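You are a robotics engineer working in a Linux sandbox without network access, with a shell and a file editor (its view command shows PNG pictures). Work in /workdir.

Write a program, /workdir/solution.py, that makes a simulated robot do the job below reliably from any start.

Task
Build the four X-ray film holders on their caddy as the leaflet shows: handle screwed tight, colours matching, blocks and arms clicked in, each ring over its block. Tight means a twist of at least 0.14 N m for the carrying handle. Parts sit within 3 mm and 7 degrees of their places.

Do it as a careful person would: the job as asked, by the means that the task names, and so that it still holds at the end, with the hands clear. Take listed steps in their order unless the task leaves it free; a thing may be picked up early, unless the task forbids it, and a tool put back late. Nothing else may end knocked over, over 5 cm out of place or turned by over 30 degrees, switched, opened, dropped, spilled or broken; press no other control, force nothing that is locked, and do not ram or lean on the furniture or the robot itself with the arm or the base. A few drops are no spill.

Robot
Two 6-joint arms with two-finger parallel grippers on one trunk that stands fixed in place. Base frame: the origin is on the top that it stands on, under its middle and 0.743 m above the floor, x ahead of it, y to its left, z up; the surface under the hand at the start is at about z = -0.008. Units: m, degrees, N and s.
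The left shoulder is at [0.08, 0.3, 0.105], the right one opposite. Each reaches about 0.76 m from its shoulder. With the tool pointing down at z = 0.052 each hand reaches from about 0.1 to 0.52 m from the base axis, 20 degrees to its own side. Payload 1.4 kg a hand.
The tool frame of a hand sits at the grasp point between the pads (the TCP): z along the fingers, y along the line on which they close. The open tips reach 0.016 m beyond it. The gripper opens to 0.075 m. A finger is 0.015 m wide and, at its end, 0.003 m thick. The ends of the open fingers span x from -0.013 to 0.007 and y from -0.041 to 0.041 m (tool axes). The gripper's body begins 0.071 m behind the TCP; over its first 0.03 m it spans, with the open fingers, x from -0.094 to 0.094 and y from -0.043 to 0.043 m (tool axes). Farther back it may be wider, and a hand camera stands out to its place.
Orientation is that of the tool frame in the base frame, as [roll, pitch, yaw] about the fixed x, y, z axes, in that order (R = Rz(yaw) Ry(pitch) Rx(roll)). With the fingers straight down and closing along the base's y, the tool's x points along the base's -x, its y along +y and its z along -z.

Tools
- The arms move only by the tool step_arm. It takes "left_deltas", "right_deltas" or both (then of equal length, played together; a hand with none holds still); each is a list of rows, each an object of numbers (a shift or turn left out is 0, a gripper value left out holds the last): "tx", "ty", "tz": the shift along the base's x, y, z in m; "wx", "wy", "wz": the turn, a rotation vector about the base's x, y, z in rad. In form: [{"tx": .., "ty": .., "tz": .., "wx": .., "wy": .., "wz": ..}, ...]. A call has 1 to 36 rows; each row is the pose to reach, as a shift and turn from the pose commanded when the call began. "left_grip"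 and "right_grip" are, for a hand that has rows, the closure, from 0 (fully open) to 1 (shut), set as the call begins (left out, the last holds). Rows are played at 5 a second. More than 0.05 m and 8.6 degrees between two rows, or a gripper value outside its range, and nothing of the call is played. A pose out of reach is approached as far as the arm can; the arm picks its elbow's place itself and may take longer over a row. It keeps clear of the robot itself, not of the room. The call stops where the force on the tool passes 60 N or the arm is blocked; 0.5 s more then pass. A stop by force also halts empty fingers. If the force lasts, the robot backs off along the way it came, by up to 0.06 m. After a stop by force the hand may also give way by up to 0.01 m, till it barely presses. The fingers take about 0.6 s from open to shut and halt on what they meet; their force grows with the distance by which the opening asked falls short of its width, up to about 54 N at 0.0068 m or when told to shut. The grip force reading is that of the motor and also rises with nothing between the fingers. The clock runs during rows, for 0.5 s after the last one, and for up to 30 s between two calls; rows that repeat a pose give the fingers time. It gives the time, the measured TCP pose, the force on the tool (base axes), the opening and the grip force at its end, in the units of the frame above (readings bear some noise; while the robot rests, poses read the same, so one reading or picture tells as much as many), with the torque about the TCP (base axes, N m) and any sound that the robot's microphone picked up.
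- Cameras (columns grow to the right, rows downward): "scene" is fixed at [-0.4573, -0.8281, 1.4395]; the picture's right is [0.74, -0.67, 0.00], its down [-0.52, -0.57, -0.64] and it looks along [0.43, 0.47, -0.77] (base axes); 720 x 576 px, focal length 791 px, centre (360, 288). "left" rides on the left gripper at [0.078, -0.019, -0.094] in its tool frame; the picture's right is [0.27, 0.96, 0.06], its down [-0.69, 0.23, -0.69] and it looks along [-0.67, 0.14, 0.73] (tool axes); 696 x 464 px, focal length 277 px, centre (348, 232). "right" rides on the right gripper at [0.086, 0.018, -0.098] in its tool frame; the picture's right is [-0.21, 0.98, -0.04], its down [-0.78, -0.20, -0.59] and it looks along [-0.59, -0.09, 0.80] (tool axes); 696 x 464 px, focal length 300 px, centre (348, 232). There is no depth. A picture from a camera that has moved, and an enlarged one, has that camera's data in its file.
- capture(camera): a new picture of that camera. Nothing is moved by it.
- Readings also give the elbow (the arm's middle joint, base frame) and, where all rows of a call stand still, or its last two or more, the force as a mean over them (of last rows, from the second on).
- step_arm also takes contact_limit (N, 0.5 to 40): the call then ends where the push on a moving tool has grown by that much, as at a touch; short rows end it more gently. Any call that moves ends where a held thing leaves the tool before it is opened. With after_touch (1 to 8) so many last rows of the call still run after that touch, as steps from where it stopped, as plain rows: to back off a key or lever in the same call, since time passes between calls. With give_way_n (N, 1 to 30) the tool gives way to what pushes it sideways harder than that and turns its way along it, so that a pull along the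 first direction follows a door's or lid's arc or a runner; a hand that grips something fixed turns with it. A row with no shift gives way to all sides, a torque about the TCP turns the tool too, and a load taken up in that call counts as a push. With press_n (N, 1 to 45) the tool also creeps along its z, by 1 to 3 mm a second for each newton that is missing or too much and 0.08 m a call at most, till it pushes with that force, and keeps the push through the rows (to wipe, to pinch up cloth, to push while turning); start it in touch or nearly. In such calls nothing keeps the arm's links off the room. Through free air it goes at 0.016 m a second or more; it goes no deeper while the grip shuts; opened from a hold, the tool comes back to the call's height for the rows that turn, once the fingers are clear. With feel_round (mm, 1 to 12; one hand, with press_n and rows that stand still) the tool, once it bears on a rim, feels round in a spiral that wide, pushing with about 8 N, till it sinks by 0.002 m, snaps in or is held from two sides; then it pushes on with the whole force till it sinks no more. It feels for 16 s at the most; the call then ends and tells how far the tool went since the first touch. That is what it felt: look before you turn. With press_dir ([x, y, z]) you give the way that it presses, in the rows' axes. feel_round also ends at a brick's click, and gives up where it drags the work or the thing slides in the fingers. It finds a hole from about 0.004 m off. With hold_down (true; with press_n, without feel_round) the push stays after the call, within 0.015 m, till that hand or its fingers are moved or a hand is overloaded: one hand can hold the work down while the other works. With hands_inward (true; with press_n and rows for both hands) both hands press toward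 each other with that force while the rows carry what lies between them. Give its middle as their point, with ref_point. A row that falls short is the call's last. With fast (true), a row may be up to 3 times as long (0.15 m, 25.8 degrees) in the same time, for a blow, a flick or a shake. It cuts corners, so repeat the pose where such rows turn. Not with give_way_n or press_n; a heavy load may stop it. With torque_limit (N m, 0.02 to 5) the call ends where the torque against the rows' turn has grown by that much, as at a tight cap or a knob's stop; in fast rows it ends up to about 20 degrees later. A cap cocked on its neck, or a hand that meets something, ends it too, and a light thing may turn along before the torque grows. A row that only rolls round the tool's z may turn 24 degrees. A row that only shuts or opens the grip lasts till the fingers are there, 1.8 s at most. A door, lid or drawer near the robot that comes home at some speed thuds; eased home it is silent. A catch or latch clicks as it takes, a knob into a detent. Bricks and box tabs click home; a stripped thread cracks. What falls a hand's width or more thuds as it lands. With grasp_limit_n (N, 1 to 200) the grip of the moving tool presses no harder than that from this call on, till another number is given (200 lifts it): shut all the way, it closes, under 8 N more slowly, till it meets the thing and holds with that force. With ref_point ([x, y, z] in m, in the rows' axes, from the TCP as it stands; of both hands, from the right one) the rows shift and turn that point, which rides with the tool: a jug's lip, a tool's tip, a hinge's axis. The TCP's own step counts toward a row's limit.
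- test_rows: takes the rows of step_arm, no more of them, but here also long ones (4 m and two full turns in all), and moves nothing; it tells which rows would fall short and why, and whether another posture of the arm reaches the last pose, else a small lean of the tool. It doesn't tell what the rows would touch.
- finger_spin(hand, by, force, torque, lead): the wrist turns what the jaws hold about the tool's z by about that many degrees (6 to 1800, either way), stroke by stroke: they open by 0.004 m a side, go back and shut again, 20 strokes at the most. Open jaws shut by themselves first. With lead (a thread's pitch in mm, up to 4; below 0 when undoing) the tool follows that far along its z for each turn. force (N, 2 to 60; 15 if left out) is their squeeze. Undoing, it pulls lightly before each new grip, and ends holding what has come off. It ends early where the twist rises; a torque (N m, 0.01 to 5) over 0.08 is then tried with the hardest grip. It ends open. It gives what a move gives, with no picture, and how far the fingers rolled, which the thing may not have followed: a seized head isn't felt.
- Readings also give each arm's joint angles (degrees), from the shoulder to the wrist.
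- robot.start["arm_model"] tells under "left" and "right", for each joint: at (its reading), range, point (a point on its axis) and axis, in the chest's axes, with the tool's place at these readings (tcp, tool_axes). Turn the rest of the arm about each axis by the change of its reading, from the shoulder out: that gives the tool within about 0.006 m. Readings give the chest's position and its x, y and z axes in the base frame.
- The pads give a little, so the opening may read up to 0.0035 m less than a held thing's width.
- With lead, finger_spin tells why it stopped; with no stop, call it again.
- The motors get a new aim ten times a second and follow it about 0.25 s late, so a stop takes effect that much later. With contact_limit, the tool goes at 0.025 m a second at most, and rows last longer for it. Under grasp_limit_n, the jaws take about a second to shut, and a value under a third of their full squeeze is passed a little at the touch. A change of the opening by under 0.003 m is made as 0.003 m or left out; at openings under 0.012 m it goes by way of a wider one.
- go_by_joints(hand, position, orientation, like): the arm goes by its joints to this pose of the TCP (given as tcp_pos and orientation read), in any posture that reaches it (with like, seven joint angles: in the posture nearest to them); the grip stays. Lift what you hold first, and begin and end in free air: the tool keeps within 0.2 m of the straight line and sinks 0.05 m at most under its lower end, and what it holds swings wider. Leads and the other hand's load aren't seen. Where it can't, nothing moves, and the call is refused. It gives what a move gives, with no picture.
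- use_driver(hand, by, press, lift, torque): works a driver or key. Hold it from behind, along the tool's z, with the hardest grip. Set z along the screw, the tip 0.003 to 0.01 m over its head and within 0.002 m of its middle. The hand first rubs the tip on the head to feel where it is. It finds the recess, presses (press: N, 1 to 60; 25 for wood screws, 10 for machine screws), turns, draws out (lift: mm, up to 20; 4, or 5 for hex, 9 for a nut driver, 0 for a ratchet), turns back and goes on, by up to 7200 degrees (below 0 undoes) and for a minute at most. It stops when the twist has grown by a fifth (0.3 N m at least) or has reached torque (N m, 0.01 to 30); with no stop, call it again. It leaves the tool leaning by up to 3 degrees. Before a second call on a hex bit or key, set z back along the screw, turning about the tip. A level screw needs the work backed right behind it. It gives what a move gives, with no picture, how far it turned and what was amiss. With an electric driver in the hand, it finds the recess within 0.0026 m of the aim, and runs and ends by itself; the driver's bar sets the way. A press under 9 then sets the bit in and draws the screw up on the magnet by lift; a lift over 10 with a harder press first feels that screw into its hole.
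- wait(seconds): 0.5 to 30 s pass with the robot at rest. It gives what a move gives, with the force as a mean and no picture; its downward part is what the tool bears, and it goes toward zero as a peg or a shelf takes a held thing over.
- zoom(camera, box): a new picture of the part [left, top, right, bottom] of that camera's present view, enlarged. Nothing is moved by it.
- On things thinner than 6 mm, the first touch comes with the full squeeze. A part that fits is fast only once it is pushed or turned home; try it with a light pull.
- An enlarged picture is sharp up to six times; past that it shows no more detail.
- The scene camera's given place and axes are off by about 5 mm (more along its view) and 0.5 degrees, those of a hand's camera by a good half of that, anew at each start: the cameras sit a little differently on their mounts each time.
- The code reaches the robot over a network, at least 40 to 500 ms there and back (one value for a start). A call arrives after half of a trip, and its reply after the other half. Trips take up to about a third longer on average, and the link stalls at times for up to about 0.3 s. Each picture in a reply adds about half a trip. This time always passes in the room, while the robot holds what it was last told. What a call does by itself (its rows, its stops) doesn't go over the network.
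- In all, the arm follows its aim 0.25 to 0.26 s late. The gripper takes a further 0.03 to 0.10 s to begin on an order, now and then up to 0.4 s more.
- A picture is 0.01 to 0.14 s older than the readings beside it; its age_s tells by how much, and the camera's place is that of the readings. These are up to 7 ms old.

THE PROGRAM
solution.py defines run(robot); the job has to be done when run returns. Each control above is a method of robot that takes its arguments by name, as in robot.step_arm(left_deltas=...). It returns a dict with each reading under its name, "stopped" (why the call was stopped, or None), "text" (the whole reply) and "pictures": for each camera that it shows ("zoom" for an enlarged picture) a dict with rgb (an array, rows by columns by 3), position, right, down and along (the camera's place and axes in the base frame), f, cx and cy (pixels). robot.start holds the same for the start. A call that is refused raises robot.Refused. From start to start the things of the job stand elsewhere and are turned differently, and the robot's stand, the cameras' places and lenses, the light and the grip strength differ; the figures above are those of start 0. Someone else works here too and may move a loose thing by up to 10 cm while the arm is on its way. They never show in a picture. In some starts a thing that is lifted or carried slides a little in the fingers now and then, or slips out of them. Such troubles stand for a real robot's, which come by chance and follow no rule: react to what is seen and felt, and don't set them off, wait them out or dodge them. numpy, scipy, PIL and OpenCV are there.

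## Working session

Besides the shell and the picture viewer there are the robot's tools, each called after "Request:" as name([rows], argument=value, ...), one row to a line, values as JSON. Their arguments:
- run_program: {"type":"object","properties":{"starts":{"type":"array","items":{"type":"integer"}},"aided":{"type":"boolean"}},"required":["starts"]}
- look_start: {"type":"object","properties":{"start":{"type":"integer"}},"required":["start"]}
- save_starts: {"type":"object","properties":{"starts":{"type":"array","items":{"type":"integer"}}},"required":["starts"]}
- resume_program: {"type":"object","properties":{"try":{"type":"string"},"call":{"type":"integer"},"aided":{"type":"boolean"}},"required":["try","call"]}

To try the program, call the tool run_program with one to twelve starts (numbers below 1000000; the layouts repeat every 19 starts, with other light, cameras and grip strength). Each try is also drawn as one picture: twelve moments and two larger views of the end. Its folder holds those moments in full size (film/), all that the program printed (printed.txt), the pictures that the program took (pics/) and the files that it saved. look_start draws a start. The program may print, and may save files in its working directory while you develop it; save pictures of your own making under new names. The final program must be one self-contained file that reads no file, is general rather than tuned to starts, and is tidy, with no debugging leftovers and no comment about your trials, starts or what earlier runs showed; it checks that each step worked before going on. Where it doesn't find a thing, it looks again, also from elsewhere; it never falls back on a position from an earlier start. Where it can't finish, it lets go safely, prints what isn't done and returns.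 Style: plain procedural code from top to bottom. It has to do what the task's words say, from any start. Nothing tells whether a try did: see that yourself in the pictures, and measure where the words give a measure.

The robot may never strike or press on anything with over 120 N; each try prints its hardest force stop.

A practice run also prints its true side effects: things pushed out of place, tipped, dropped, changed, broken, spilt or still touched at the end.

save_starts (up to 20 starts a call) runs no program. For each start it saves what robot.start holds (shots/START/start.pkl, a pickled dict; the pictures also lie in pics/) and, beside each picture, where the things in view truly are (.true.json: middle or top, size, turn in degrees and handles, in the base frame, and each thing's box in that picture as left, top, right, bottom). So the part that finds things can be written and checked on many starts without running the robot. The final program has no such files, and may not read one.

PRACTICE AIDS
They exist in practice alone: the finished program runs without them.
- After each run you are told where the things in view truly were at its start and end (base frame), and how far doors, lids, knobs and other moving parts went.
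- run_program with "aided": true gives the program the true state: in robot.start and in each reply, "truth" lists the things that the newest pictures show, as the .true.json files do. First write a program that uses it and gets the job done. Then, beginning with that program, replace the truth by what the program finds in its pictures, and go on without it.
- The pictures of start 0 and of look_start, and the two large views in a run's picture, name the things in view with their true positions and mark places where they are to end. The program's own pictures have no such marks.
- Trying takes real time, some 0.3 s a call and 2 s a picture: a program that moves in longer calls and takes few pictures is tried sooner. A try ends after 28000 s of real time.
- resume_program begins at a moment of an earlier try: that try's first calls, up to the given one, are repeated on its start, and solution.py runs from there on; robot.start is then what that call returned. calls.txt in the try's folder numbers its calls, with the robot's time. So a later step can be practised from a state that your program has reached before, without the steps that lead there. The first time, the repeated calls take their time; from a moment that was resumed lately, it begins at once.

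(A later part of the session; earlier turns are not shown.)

```bash
cd /workdir/dev; ls; wc -l src/*.py; cat d_ring.py
```

```text
bench2.py
bench3.py
bench_find.py
bench_guard.py
bench_plan.py
bench_syn.py
bview.py
c24.py
c24b.py
c24c.py
c24d.py
cal.pkl
cal1.py
cal2.py
cal3.py
chk
d_cal.py
d_cling.py
d_common.py
d_drop.py
d_flip.py
d_full.py
d_probe.py
d_probe2.py
d_ring.py
d_short.py
d_stock.py
d_sw2.py
d_sweep.py
d_tail.py
d_x.py
dims1.py
dims2.py
dims3.py
dims4.py
dims5.py
dims6.py
dv.py
fin
g1.py
g2.py
kin.py
lag.py
lg
mk
mkbench.py
mont.py
mv0.py
noway.py
pic
rec
rp.py
sb
show
src
stats.py
sub.py
t1.py
t2.py
t3.py
t4.py
t5.py
t6.py
t7.py
t8.py
why.py
why2.py
wide.py
    81 src/00_head.py
   114 src/10_kin.py
    51 src/20_shape.py
   120 src/25_models.py
   174 src/30_vision.py
   130 src/40_room.py
   149 src/50_motion.py
   137 src/60_look.py
    76 src/65_calib.py
   308 src/70_find.py
   147 src/75_start.py
   281 src/80_plan.py
    69 src/85_touch.py
   132 src/88_check.py
   146 src/90_steps.py
    74 src/92_screw.py
   188 src/95_main.py
  2377 total
def main(robot):
    resume(robot,'046_start306/S_0622_green*');read_arms(robot.start)
    p=S['things']['green ring'];p['mounted']=False;p['T']=nudged(seat_of(p),np.array([0.15,-0.56,2.8,-3.29,-1.57,0.38])/U6)
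    print(fit_part(p))
    p=S['things']['red ring'];global lower_home;keep=lower_home
    def once(hand,seat):
        global lower_home
        lower_home=keep;shift(hand,-(height_over(hand,seat)-.018)*Z)
    lower_home=once
    print(fit_part(p))
    for h in HANDS: park(h)
```

```bash
cd /workdir/dev; cat src/95_main.py
```

```text
# ---------------------------------------------------------------- the job

def search_for(part):
    """Looks for a part: where it last was, in its seat if it was close to that, and then all over the table."""
    spots, views = table_spots(0.03), []
    likely = [part["last"]] if "last" in part else []
    last = place(likely[0], part["body"]["middle"]) if likely else S["things"]["board"]["T"][:3, 3]
    if likely and 4 * MM < norm((likely[0] - seat_of(part))[:3, 3]) < 0.1:
        likely = [seat_of(part)] + likely
    interest = 0.02 + np.exp(-(norm((spots - last)[:, :2]) / 0.12) ** 2)
    keep_above(0.145 if part["kind"] == "handle" else 0.05)
    try:
        for look in range(-len(likely), 16):
            if look < 0:
                inspect(part, likely[look])
            else:
                survey(nearer_hand(last) if look % 8 < 4 else OTHER[nearer_hand(last)], spots, interest, 1, views, look > 0)
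            if part["kind"] == "handle" and look > 0 and look % 2:
                near = [spot for spot in table_spots(0.005) if norm((spot - last)[:2]) < 0.15 + 0.02 * look]
                fallen = spun(turn(X, np.array([82, 89, 97]) * DEG), 6)
                find_handle(views[-4:], np.array(near), [pose()] if look < 3 else [*part["lying"], *fallen])
            if part["T"] is not None:
                return
    finally:
        keep_above(None)
    raise Setback("the %s was not found" % part["name"])


def in_its_seat(part, T):
    seat = seat_of(part)
    miss = place(T, nose_of(part)) - place(seat, nose_of(part))
    angle = norm(T[:3, 2] - seat[:3, 2]) if part["kind"] == "handle" else norm(offset(T, seat)[3:])
    highest = {"handle": 7, "ring": 30}.get(part["kind"], 3.5) * MM
    return norm(miss[:2]) < 3.5 * MM and miss[2] < highest and angle < 10 * DEG


def is_fast(part):
    """Whether the part in work has been screwed tight or has clicked in."""
    return S["tight"] if part["kind"] == "handle" else S["clicked"] and part["kind"] != "ring"


def bring_home(hand, part, seat):
    """Takes a held part the rest of the way into its seat, makes it fast if that can be done as it is held, and lets go."""
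    if part["kind"] == "handle":
        screw_tight(hand, part)
    else:
        lower_home(hand, seat)
    if part["kind"] == "block":
        press_home(hand, 3 * MM * Z)
    if part["kind"] == "arm":
        press_home(hand, 3 * MM * Z, (8, 13))
    let_go(hand, entry_of(part) + HOVER)
    part["T"] = seat_of(part)
    if part["kind"] == "handle":
        find_work(hand, [photograph(hand)])
    elif part["kind"] != "block" and not is_fast(part):
        look_again(hand, part, 0.4)
        print("   seat", offset(part["T"], seat_of(part)) * U6)


def grip_again(part):
    """Takes hold of the handle on its stud, or of a ring that has stuck on its rod, and brings it home."""
    costs = mounting_costs(part)
    if np.isinf(costs).all():
        raise Setback("the %s can't be held at its seat" % part["name"])
    h, g = np.unravel_index((costs + DICE.uniform(0, 0.3, costs.shape)).argmin(), costs.shape)
    part["T"] = pose(part["T"][:3, 3], seat_of(part)[:3, :3])
    take_hold(HANDS[h], part, part["grasps"][0][g], part["grasps"][1][g])
    bring_home(HANDS[h], part, seat_of(part))


def find_new_way(part):
    """Looks closely at a part that can't be taken as it seems to lie, and pushes it elsewhere if that doesn't help."""
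    tried, part["failures"] = len(part["failures"]), []
    lose(part)
    inspect(part, part["last"])
    if part["T"] is not None and (tried or plan_move(part) is None):
        sweep(part)


def move_on(part):
    """Makes the next move of a part toward its seat."""
    move = plan_move(part) if len(part["failures"]) < 3 else None
    if move is None:
        return find_new_way(part)
    hand, grasp, width, stop = move
    print("  plan", hand, gdesc(part, grasp, width, stop))
    part["failures"].append((hand, grasp))
    take_hold(hand, part, grasp, width)
    shift(hand, (HOVER + entry_of(part) * (part["kind"] == "arm")) * Z, 6 * MM)
    check_grip(hand)
    if stop is None:
        bring_home(hand, part, insert(hand, part))
    elif stop["stand"]:
        S["things"][stop["stand"]]["quarter"] = inv(S["things"][stop["stand"]]["T"]) @ stop["release"]
        lower_home(hand, insert(hand, part, stop["stand"]))
        let_go(hand, entry_of(part) + HOVER)
        part["T"] = stop["rest"]
    else:
        put_down(hand, part, stop["release"], stop["rest"])
    part["failures"].pop()


def grips(hand):
    return S[hand]["opening"] > 2 * MM and S["reply"][hand + "_grasp_force"] > 7


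def get_rid_of(hand, part):
    """Leaves a held part in its seat if it is there, and otherwise puts it down at a free place."""
    part["width"] = S[hand]["opening"] + MM
    if is_fast(part) or in_its_seat(part, held_pose(hand)):
        let_go(hand, HOVER)
    else:
        back_off(hand, moving_balls(hand), HOVER)
        put_down(hand, part, *plan_release(hand, part))


def free_hands():
    """After a setback: puts down what a hand still holds, notes what it has lost, and lifts it clear."""
    for hand in HANDS:
        for _ in range(3):
            try:
                if S[hand]["held"] and grips(hand):
                    get_rid_of(hand, S[hand]["held"])
            except Setback as setback:
                print(setback)
        if S[hand]["held"]:
            S[hand]["held"].update(T=None, last=held_pose(hand))
            S[hand]["held"] = None
        if grips(hand):
            set_jaws(hand, S[hand]["opening"] + 2 * SPARE)
        back_off(hand, moving_balls(hand))


def fit_part(part):
    """Brings a part to its seat and makes it fast. Tells whether that worked."""
    presses, S["clicked"] = 0, False
    for _ in range(20):
        checkpoint(part["name"])
        try:
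            if is_fast(part):
                part.update(mounted=True, T=seat_of(part))
            if S["things"]["caddy"]["lost"]:
                search_work()
            if part["mounted"]:
                return True
            if part["T"] is None:
                search_for(part)
            seated, height = in_its_seat(part, part["T"]), (part["T"] - seat_of(part))[2, 3]
            if seated and part["kind"] == "ring" and height < (3.2 if presses else 2.4) * MM:
                part.update(mounted=True, T=seat_of(part))
            elif not seated or part["kind"] == "block" or presses == 2:
                presses = 0
                move_on(part)
            elif part["kind"] == "arm":
                press_with_tips(part)
                presses += 1
            else:
                grip_again(part)
                presses += 1
        except Setback as setback:
            print("SETBACK", setback)
            free_hands()
    return False


def build():
    for name in ORDER:
        part = S["things"][name]
        print("  begin", name)
        if not fit_part(part):
            raise Setback("the %s could not be fitted" % name)
        print("The", name, {"handle": "is screwed tight.", "ring": "rests on its collar."}.get(part["kind"], "has clicked in."))


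def run(robot):
    try:
        set_up(robot)
        take_stock()
        build()
    except Setback as setback:
        print("Gave up because", setback)
        print("Not fitted:", ", ".join(ORDER[len(mounted_parts()):]))
    for hand in HANDS * 2:
        try:
            park(hand)
        except Setback as setback:
            print(setback)
```

```bash
cd /workdir/dev; ./mk d_ring.py; tail -15 ../solution.py; cat src/90_steps.py; cat src/85_touch.py
```

```text
def main(robot):
    resume(robot,'046_start306/S_0622_green*');read_arms(robot.start)
    p=S['things']['green ring'];p['mounted']=False;p['T']=nudged(seat_of(p),np.array([0.15,-0.56,2.8,-3.29,-1.57,0.38])/U6)
    print(fit_part(p))
    p=S['things']['red ring'];global lower_home;keep=lower_home
    def once(hand,seat):
        global lower_home
        lower_home=keep;shift(hand,-(height_over(hand,seat)-.018)*Z)
    lower_home=once
    print(fit_part(p))
    for h in HANDS: park(h)
_run=globals().get('main') or run
def run(robot):
    try: _run(robot)
    except Exception: print(traceback.format_exc(limit=-3));builtins.print('CRASH')
# ---------------------------------------------------------------- handling the parts

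def held_pose(hand):
    return tool_pose(hand) @ S[hand]["held"]["in_hand"]


def check_grip(hand):
    part = S[hand]["held"]
    if not -4.5 * MM < S[hand]["opening"] - part["width"] < 2.5 * MM:
        raise Setback("the %s is not in the fingers as it should be" % part["name"])


def check_room(hand, T, opening, part):
    if clearance(hand, reach(hand, T)[None], tool_balls(hand, opening), in_the_way(hand, [part["name"]]))[0] < -1.5 * MM:
        raise Setback("there is no room for the hand at the %s" % part["name"])


def take_hold(hand, part, grasp, width):
    take_turn(hand)
    planned = part["T"] @ grasp
    backs, ups = np.array([(25, 20), (15, 24), (30, 10), (0, 24), (20, 45), (10, 65)]).T * MM
    q, room = postures(hand, pose(np.outer(ups, way_out(planned))) @ planned @ pose(np.outer(backs, -Z)))
    gaps = clearance(hand, np.nan_to_num(q), tool_balls(hand, width + 2 * SPARE), in_the_way(hand))
    travel(hand, q[np.argmax(np.minimum(gaps, TRAVEL_GAP) + (room > DEG))], width + 2 * SPARE)
    seen = look_again(hand, part)
    T = seen @ grasp
    print("   seen", offset(T, planned) * U6, 'open %.1f %.1f' % (S[hand]["opening"] * 1000, (width + 2 * SPARE) * 1000))
    if norm(offset(part["T"] @ grasp, planned) * [1, 1, 1, 0.05, 0.05, 0.05]) > 9 * MM:
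        part["failures"] = []
        raise Setback("the %s lies otherwise than it did" % part["name"])
    check_room(hand, part["T"] @ grasp, width + 2 * SPARE, part)
    out = way_out(T)
    line_up(hand, pose(14 * MM * out) @ T, 8 * MM * Z, 1.2 * MM, up=out)
    for share in (0.6, 1, 1, 1):
        left = (tool_pose(hand) - T)[:3, 3] @ out
        if left < -3 * MM or left > 0.7 * MM and (left > 4 * MM or S["reply"][hand + "_wrist_force"][2] < 6):
            shift(hand, -share * left * out)
            print("   down", offset(tool_pose(hand), T) * U6)
    set_jaws(hand, 0, grasp_limit_n=200)
    print("   shut", offset(tool_pose(hand), T) * U6, 'open %.1f %.1f' % (S[hand]["opening"] * 1000, width * 1000))
    slide = offset(inv(tool_pose(hand)) @ T, pose()) * [1, 0, 1, 0, 1, 0]
    part.update(T=None, width=width, in_hand=nudged(pose(), slide) @ inv(grasp))
    S[hand]["held"] = part
    check_grip(hand)


def carry_over(hand, T, height):
    """Carries the held part to a height above a pose."""
    travel(hand, reach(hand, raised(T, height) @ inv(S[hand]["held"]["in_hand"])))
    check_grip(hand)


def let_go(hand, rise):
    """Opens the fingers a little and lifts them clear."""
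    part = S[hand]["held"]
    play(hand, [S[hand]["q"]] * 2)
    part["T"], S[hand]["held"] = held_pose(hand), None
    before, wide = tool_pose(hand), part["width"] + 6 * SPARE
    set_jaws(hand, part["width"] + 2 * SPARE)
    if part["kind"] == "ring" and abs((inv(before) @ tool_pose(hand))[1, 3]) > 2 * MM:
        # The hand was dragged aside, so a fingertip has caught at the collar and could lift the ring along.
        if clearance(hand, S[hand]["q"][None], tool_balls(hand, wide), in_the_way(hand, [part["name"]]))[0] > 0:
            print("   wide")
            set_jaws(hand, wide)
    back_off(hand, moving_balls(hand), rise)


def put_down(hand, part, release, rest):
    carry_over(hand, release, HOVER)
    find_in_hand(hand, part, photograph(hand, place(held_pose(hand), part["body"]["points"]), 14 * MM))
    line_up(hand, raised(release, 6 * MM) @ inv(part["in_hand"]), 8 * MM * Z, 3 * MM)
    shift(hand, (release[2, 3] - held_pose(hand)[2, 3]) * Z)
    print("   put", offset(held_pose(hand), release) * U6)
    let_go(hand, HOVER)
    part["T"] = rest


def sweep(part):
    """Pushes a part along the floor with the shut fingers."""
    hand, T, way = plan_sweep(part)
    print("  sweep", hand, T[:3, 3] * 1000, way * 1000, T[:3, 2])
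    take_turn(hand)
    travel(hand, reach(hand, raised(T, 1.5 * HOVER)), SHUT)
    line_up(hand, raised(T, 14 * MM), 8 * MM * Z, 2 * MM)
    part.update(T=None, last=pose(0.7 * way) @ part["T"])
    for vector in ((T - tool_pose(hand))[2, 3] * Z, way, -0.1 * way):
        shift(hand, vector, 4 * MM)
    back_off(hand, moving_balls(hand), 2 * HOVER)


def height_over(hand, seat):
    nose = nose_of(S[hand]["held"])
    return place(held_pose(hand), nose)[2] - place(seat, nose)[2]


def insert(hand, part, stand=""):
    """Lowers a held part into its seat or into a stand. Returns the pose at which it is home."""
    entry, nose, bias = entry_of(part), nose_of(part), np.zeros(6)
    seat = S["things"][stand]["T"] @ S["things"][stand]["quarter"] if stand else seat_of(part)
    for aside in np.array([(0, 0, 0), (0, 0, 0), (1.5, 0, 0), (-1.5, 0, 0), (0, 1.5, 0), (0, -1.5, 0)]) * MM:
        carry_over(hand, seat, entry + HOVER)
        seat = take_aim(hand, part, stand)
        check_room(hand, seat @ inv(part["in_hand"]), part["width"] + 2 * SPARE, part)
        for _ in range(3):
            over = pose(aside + (entry + 4 * MM) * Z) @ seat
            line_up(hand, over @ inv(part["in_hand"]), place(part["in_hand"], nose), 0.6 * MM, bias)
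            # This low, the handle's foot mirrors the caddy and a block merges with its pocket.
            seat = take_aim(hand, part, stand, part["kind"] in ("arm", "ring"))
            miss = place(held_pose(hand), nose) - place(seat, nose) - aside
            print("   miss", miss * 1000, offset(held_pose(hand), seat)[3:] / DEG)
            if norm(miss[:2]) < 0.9 * MM:
                break
        shift(hand, -(miss[2] - entry + min(entry, 12 * MM) + 3 * MM) * Z, 2 * MM)
        print("   in", offset(held_pose(hand), seat) * U6, S["reply"][hand + "_wrist_force"])
        if height_over(hand, seat) < entry - min(0.42 * entry, 7 * MM):
            return seat
        shift(hand, (entry + HOVER - place(forward(hand, commanded(hand)) @ part["in_hand"] - seat, nose)[2]) * Z, 5 * MM)
    raise Setback("the %s did not go in" % part["name"])


def lower_home(hand, seat):
    """Slides a part that has entered its seat on down, with a light push at the end."""
    if S[hand]["held"]["kind"] == "ring":
        # In a light grip the ring can tilt to suit its rod.
        set_jaws(hand, 0, grasp_limit_n=16)
    for _ in range(3):
        if height_over(hand, seat) > 1.5 * MM and S["reply"][hand + "_wrist_force"][2] < 12:
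            shift(hand, -(height_over(hand, seat) + 2 * MM) * Z)
            print("   low", offset(held_pose(hand), seat) * U6, S["reply"][hand + "_wrist_force"])
    if height_over(hand, seat) > 7 * MM:
        raise Setback("the %s did not go all the way in" % S[hand]["held"]["name"])


def press_with_tips(part):
    """Presses an aiming arm home with the shut fingers."""
    hand, pressing, edge = plan_press(part)
    take_turn(hand)
    travel(hand, reach(hand, raised(part["T"] @ pressing, HOVER)), SHUT)
    find_work(hand, [photograph(hand)])
    line_up(hand, raised(seat_of(part) @ pressing, 8 * MM), edge, 1.2 * MM)
    shift(hand, -12 * MM * Z, 2 * MM)
    print("   tips", offset(tool_pose(hand), seat_of(part) @ pressing) * U6, S["reply"][hand + "_wrist_force"])
    press_home(hand, edge)
    back_off(hand, moving_balls(hand), HOVER)


# ---------------------------------------------------------------- fine moves

RUN_UP = 18 * MM
EASING = (0.6, 1, 1, 0.7, 0.45, 0.3, 0.2, 0.1, 0)
SIDE_STEP = np.array([1.1, 0, 0, 0, 1.7, 1.7]) * DEG
DEAD_BAND = np.array([0.42, 0.2, 0.65, 0.55, 0.5, 0.35]) * DEG


def reach(hand, T):
    q, room = postures(hand, T)
    if room.min() < -2 * DEG:
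        raise Setback("the %s arm can't reach that far" % hand)
    return q


def run_up(hand, goal, up):
    """A joint step up and aside from a posture, to the side with the most room."""
    J = jacobian(hand, goal)
    steps = SIDE_STEP * np.array(list(itertools.product((1, -1), [0], [0], [0], (1, -1), (1, -1))))
    sway = norm(steps @ J[:3].T)
    steps = steps + np.linalg.solve(J, np.r_[RUN_UP * up, 0, 0, 0])
    gaps = clearance(hand, goal + steps, tool_balls(hand, S[hand]["opening"]), in_the_way(hand))
    fits = joint_room(hand, goal + steps) > 0
    return steps[np.argmax(np.minimum(gaps, 8 * MM) - 0.3 * sway + fits)]


def line_up(hand, T, point, tolerance, bias=None, up=Z):
    """Comes down to a pose, with friction holding each joint on a known side, until a point of the tool is over its place."""
    goal = reach(hand, T)
    step = run_up(hand, goal, up)
    bias = np.zeros(6) if bias is None else bias
    for attempt in range(5):
        aim = goal + bias - DEAD_BAND * np.clip(step / DEG, -1, 1)
        play_in_air(hand, paced(hand, [aim + step], 0.012)[:-1] + [aim + share * step for share in EASING[1:]])
        miss = place(tool_pose(hand), point) - place(T, point)
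        print("   line", miss * 1000, (aim - S[hand]["q"]) / DEG, step / DEG)
        bias += (goal - S[hand]["q"]) / (1.4 + 0.5 * attempt)
        if norm(miss[:2]) < tolerance * (1 + attempt / 4):
            break


def shift(hand, vector, step=3 * MM):
    """Moves the command along a straight line."""
    shares = np.linspace(0, 1, int(norm(vector) / step) + 2)[1:]
    shares = np.r_[shares[:-1], 1 - shares[0] / 2, 1]
    if not play(hand, reach(hand, pose(np.outer(shares, vector)) @ forward(hand, commanded(hand)))):
        raise Setback("the %s arm did not get where it was sent" % hand)


def set_jaws(hand, opening, **options):
    return play(hand, [commanded(hand)] * 2, opening, **options)


def push(hand, force, point, rows=6):
    """Pushes straight down on what the tool rests on."""
    aim = S[hand]["q"] + strain(hand, S[hand]["q"], force, point)
    return play(hand, list(np.linspace(commanded(hand), aim, rows + 1)[1:]) + [aim])


def press_home(hand, point, forces=(12, 22, 30, 37, 43, 48)):
    """Pushes harder and harder until a click is heard."""
    start = S[hand]["q"]
    for force in forces:
        if S["clicked"] or norm((tool_pose(hand) - forward(hand, start))[:3, 3]) > 22 * MM or not push(hand, force, point):
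            break
        print("   push", force, offset(tool_pose(hand), forward(hand, start)) * U6, S["reply"][hand + "_wrist_force"])
    play(hand, np.linspace(commanded(hand), start, 6)[1:])
```

Request:
resume_program(try="046_start306", call=622, aided=true)

```text
start 306: the program ran to its end; ended at 1248 s after 36 calls; force stops 0; side effects: none; picture: runs/047_start306/film.png
truly, at the start (base frame, m): blue aiming ring middle [0.237, -0.21, 0.012], turned -98.0 degrees; yellow aiming ring middle [0.432, -0.303, 0.011], turned 109.0 degrees; red aiming ring middle [0.163, 0.38, 0.004], turned 6.0 degrees; green aiming ring middle [0.337, 0.458, 0.012], turned -91.0 degrees; carrying handle middle [0.4, 0.267, 0.071], turned -7.0 degrees; blue bite block middle [0.29, 0.404, 0.017], turned -40.0 degrees; blue aiming arm middle [0.347, -0.233, 0.013], turned -134.0 degrees; yellow bite block middle [0.425, -0.226, 0.021], turned -116.0 degrees; yellow aiming arm middle [0.322, 0.327, 0.013], turned -165.0 degrees; red bite block middle [0.18, 0.171, 0.017], turned -36.0 degrees; red aiming arm middle [0.513, 0.4, 0.01], turned -16.0 degrees; green bite block middle [0.161, -0.034, 0.013], turned 25.0 degrees; green aiming arm middle [0.518, -0.171, 0.008], turned 149.0 degrees; holder caddy middle [0.356, 0.134, 0.018], turned -91.0 degrees; film holder work board middle [0.356, 0.106, 0.009], turned -91.0 degrees; leaflet middle [0.611, 0.101, 0.13], turned -91.0 degrees
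truly, at the end (base frame, m): blue aiming ring middle [0.405, 0.198, 0.106], turned 89.0 degrees; yellow aiming ring middle [0.403, 0.068, 0.106], turned -92.0 degrees; red aiming ring middle [0.311, 0.199, 0.106], turned 89.0 degrees; green aiming ring middle [0.309, 0.07, 0.107], turned -91.0 degrees; carrying handle middle [0.357, 0.134, 0.085], turned 169.0 degrees; blue bite block middle [0.404, 0.188, 0.035], turned -91.0 degrees; blue aiming arm middle [0.405, 0.215, 0.092], turned -91.0 degrees; yellow bite block middle [0.403, 0.078, 0.035], turned -92.0 degrees; yellow aiming arm middle [0.402, 0.051, 0.092], turned -92.0 degrees; red bite block middle [0.311, 0.189, 0.035], turned -91.0 degrees; red aiming arm middle [0.311, 0.216, 0.092], turned -91.0 degrees; green bite block middle [0.309, 0.08, 0.035], turned -91.0 degrees; green aiming arm middle [0.309, 0.053, 0.092], turned -91.0 degrees; holder caddy middle [0.357, 0.134, 0.018], turned -91.0 degrees; film holder work board middle [0.356, 0.106, 0.009], turned -91.0 degrees; leaflet middle [0.611, 0.101, 0.13], turned -91.0 degrees
```

```bash
cd /workdir; ls runs/047_start306; cat runs/047_start306/log.txt | cut -c1-200 | head -80; cat runs/047_start306/printed.txt | head
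```

```text
S_0622_green_ring.pkl
S_0636_green_ring.pkl
S_0636_red_ring.pkl
S_0657_red_ring.pkl
calls.txt
cams.pkl
film
film.png
log.txt
ov
pics
printed.txt
rec.pkl
solution.py
texts.txt
 993 1194 624   fit ['green ring'] 0.95 0.00 [308.54  32.03 102.98] up [0.06 0.03 1.  ]
 993 1194 624    seen [-0.46  1.25 -0.28 -3.38 -1.52  0.39] open 23.0 22.7
 995 1197 625    line [ 0.42  0.71 -5.02] [-0.44 -0.42  0.12 -0.09  0.29  0.45] [ 1.08 -0.02 -4.07  4.08 -1.69 -1.72]
 995 1198 626    down [-0.23 -0.1   4.61  0.44  0.2   0.09]
 996 1200 627    down [-0.6   0.26 -0.46  0.5   0.27  0.07]
 997 1201 628    shut [-0.21  0.15 -0.45  0.51  0.12 -0.03] open 13.0 13.7
1000 1203 630    low [-0.22 -0.3   2.45 -3.49 -1.57  0.32] [4.2, -2.6, 4.9]
1001 1204 631    low [-0.13 -0.17  2.25 -3.87 -2.01  0.32] [1.9, -0.3, 3.7]
1003 1205 632    low [ 0.15 -0.64  2.22 -4.17 -2.38  0.28] [2.0, -0.9, 5.9]
1007 1211 636   fit ['green ring'] 0.97 0.00 [308.74  31.66 103.33] up [0.06 0.05 1.  ]
1007 1211 636    seat [ 0.29 -0.55  2.98 -3.53 -2.76  0.4 ]
1007 1211 636 True
1007 1211 636   plan left w14 lean +15>+15 SEAT [1.1 0.9|0.7 0.9]
1010 1216 638   fit ['red ring'] 0.98 0.00 [200.02 383.34  -1.75] up [ 0. -0.  1.]
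1010 1216 638    seen [ 0.59  0.76  0.29 -0.34 -0.37  0.07] open 23.0 22.7
1011 1218 639    line [-0.35 -0.68 -0.59] [-0.29  0.39  0.39 -0.42  0.51  0.37] [ 1.04 -1.44 -3.38  4.8  -1.71 -1.77]
1012 1220 640    down [-0.12  0.18  3.93  0.07 -0.11 -0.49]
1012 1221 641    down [ 0.3  -0.14  2.44  0.09 -0.2  -0.58]
1013 1222 642    down [ 0.82 -0.14  2.36  0.18 -0.28 -0.63]
1015 1223 643    shut [ 3.78  0.81  1.98  0.39 -0.98 -0.74] open 12.6 13.7
1023 1231 648    hand [ 0.93  0.02  0.03  0.27  0.04 -0.82] 0.89 6
1024 1231 648    work [-0.09  0.55  0.29 -0.   -0.03  0.18] 0.87
1026 1235 649    line [ 0.38  0.17 -2.38] [-0.29 -0.67  0.6  -0.53  0.22  0.44] [ 1.11  0.77 -4.86  4.1  -1.7  -1.69]
1028 1235 651    hand [-0.08 -0.    0.1   0.03  0.02  0.18] 0.94 6
1028 1235 651    work [-0.39  0.18 -0.05  0.02 -0.03 -0.02] 0.85
1028 1235 651    miss [ 0.84  0.   46.49] [ 0.37  0.48 -0.13]
1031 1238 652    in [-0.07 -0.21 29.05  0.45  0.62 -0.34] [2.0, -0.3, 1.9]
1037 1245 657   fit ['red ring'] 0.98 0.00 [311.84 235.67 102.24] up [ 0.05 -0.02  1.  ]
1037 1245 657    seat [-0.01  0.38  1.52  2.85 -1.02  0.16]
1037 1245 657 True
```

```bash
cd /workdir/dev; diff /tmp/src_040/95_main.py src/95_main.py; ./fin; md5sum ../solution.py; wc ../solution.py; python3 -m py_compile ../solution.py && echo ok
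```

```text
33c33,34
<     return norm(miss[:2]) < 3.5 * MM and miss[2] < (7 if part["kind"] == "handle" else 3.5) * MM and angle < 10 * DEG
---
>     highest = {"handle": 7, "ring": 30}.get(part["kind"], 3.5) * MM
>     return norm(miss[:2]) < 3.5 * MM and miss[2] < highest and angle < 10 * DEG
41,43c42,43
< def mount(hand, part):
<     """Puts a held part on its seat, makes it fast if that can be done as it is held, and lets go."""
<     seat = insert(hand, part)
---
> def bring_home(hand, part, seat):
>     """Takes a held part the rest of the way into its seat, makes it fast if that can be done as it is held, and lets go."""
61,62c61,62
< def screw_on(part):
<     """Takes hold of the handle where it already sits on the stud, and tightens it."""
---
> def grip_again(part):
>     """Takes hold of the handle on its stud, or of a ring that has stuck on its rod, and brings it home."""
65c65
<         raise Setback("the handle can't be held on its stud")
---
>         raise Setback("the %s can't be held at its seat" % part["name"])
69,70c69
<     screw_tight(HANDS[h], part)
<     let_go(HANDS[h], HOVER)
---
>     bring_home(HANDS[h], part, seat_of(part))
94c93
<         mount(hand, part)
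---
>         bring_home(hand, part, insert(hand, part))
150c149,152
<             if not in_its_seat(part, part["T"]) or presses == 2:
---
>             seated, height = in_its_seat(part, part["T"]), (part["T"] - seat_of(part))[2, 3]
>             if seated and part["kind"] == "ring" and height < (3.2 if presses else 2.4) * MM:
>                 part.update(mounted=True, T=seat_of(part))
>             elif not seated or part["kind"] == "block" or presses == 2:
153,157c155
<             elif part["kind"] == "ring":
<                 part.update(mounted=True, T=seat_of(part))
<             elif part["kind"] == "handle":
<                 screw_on(part)
<             else:
---
>             elif part["kind"] == "arm":
158a157,159
>                 presses += 1
>             else:
>                 grip_again(part)
unused globals set()
2349 lines, longest 133
9c2db697716c53f3ae78020457954f9a  ../solution.py
  2349  14774 114380 ../solution.py
ok
```

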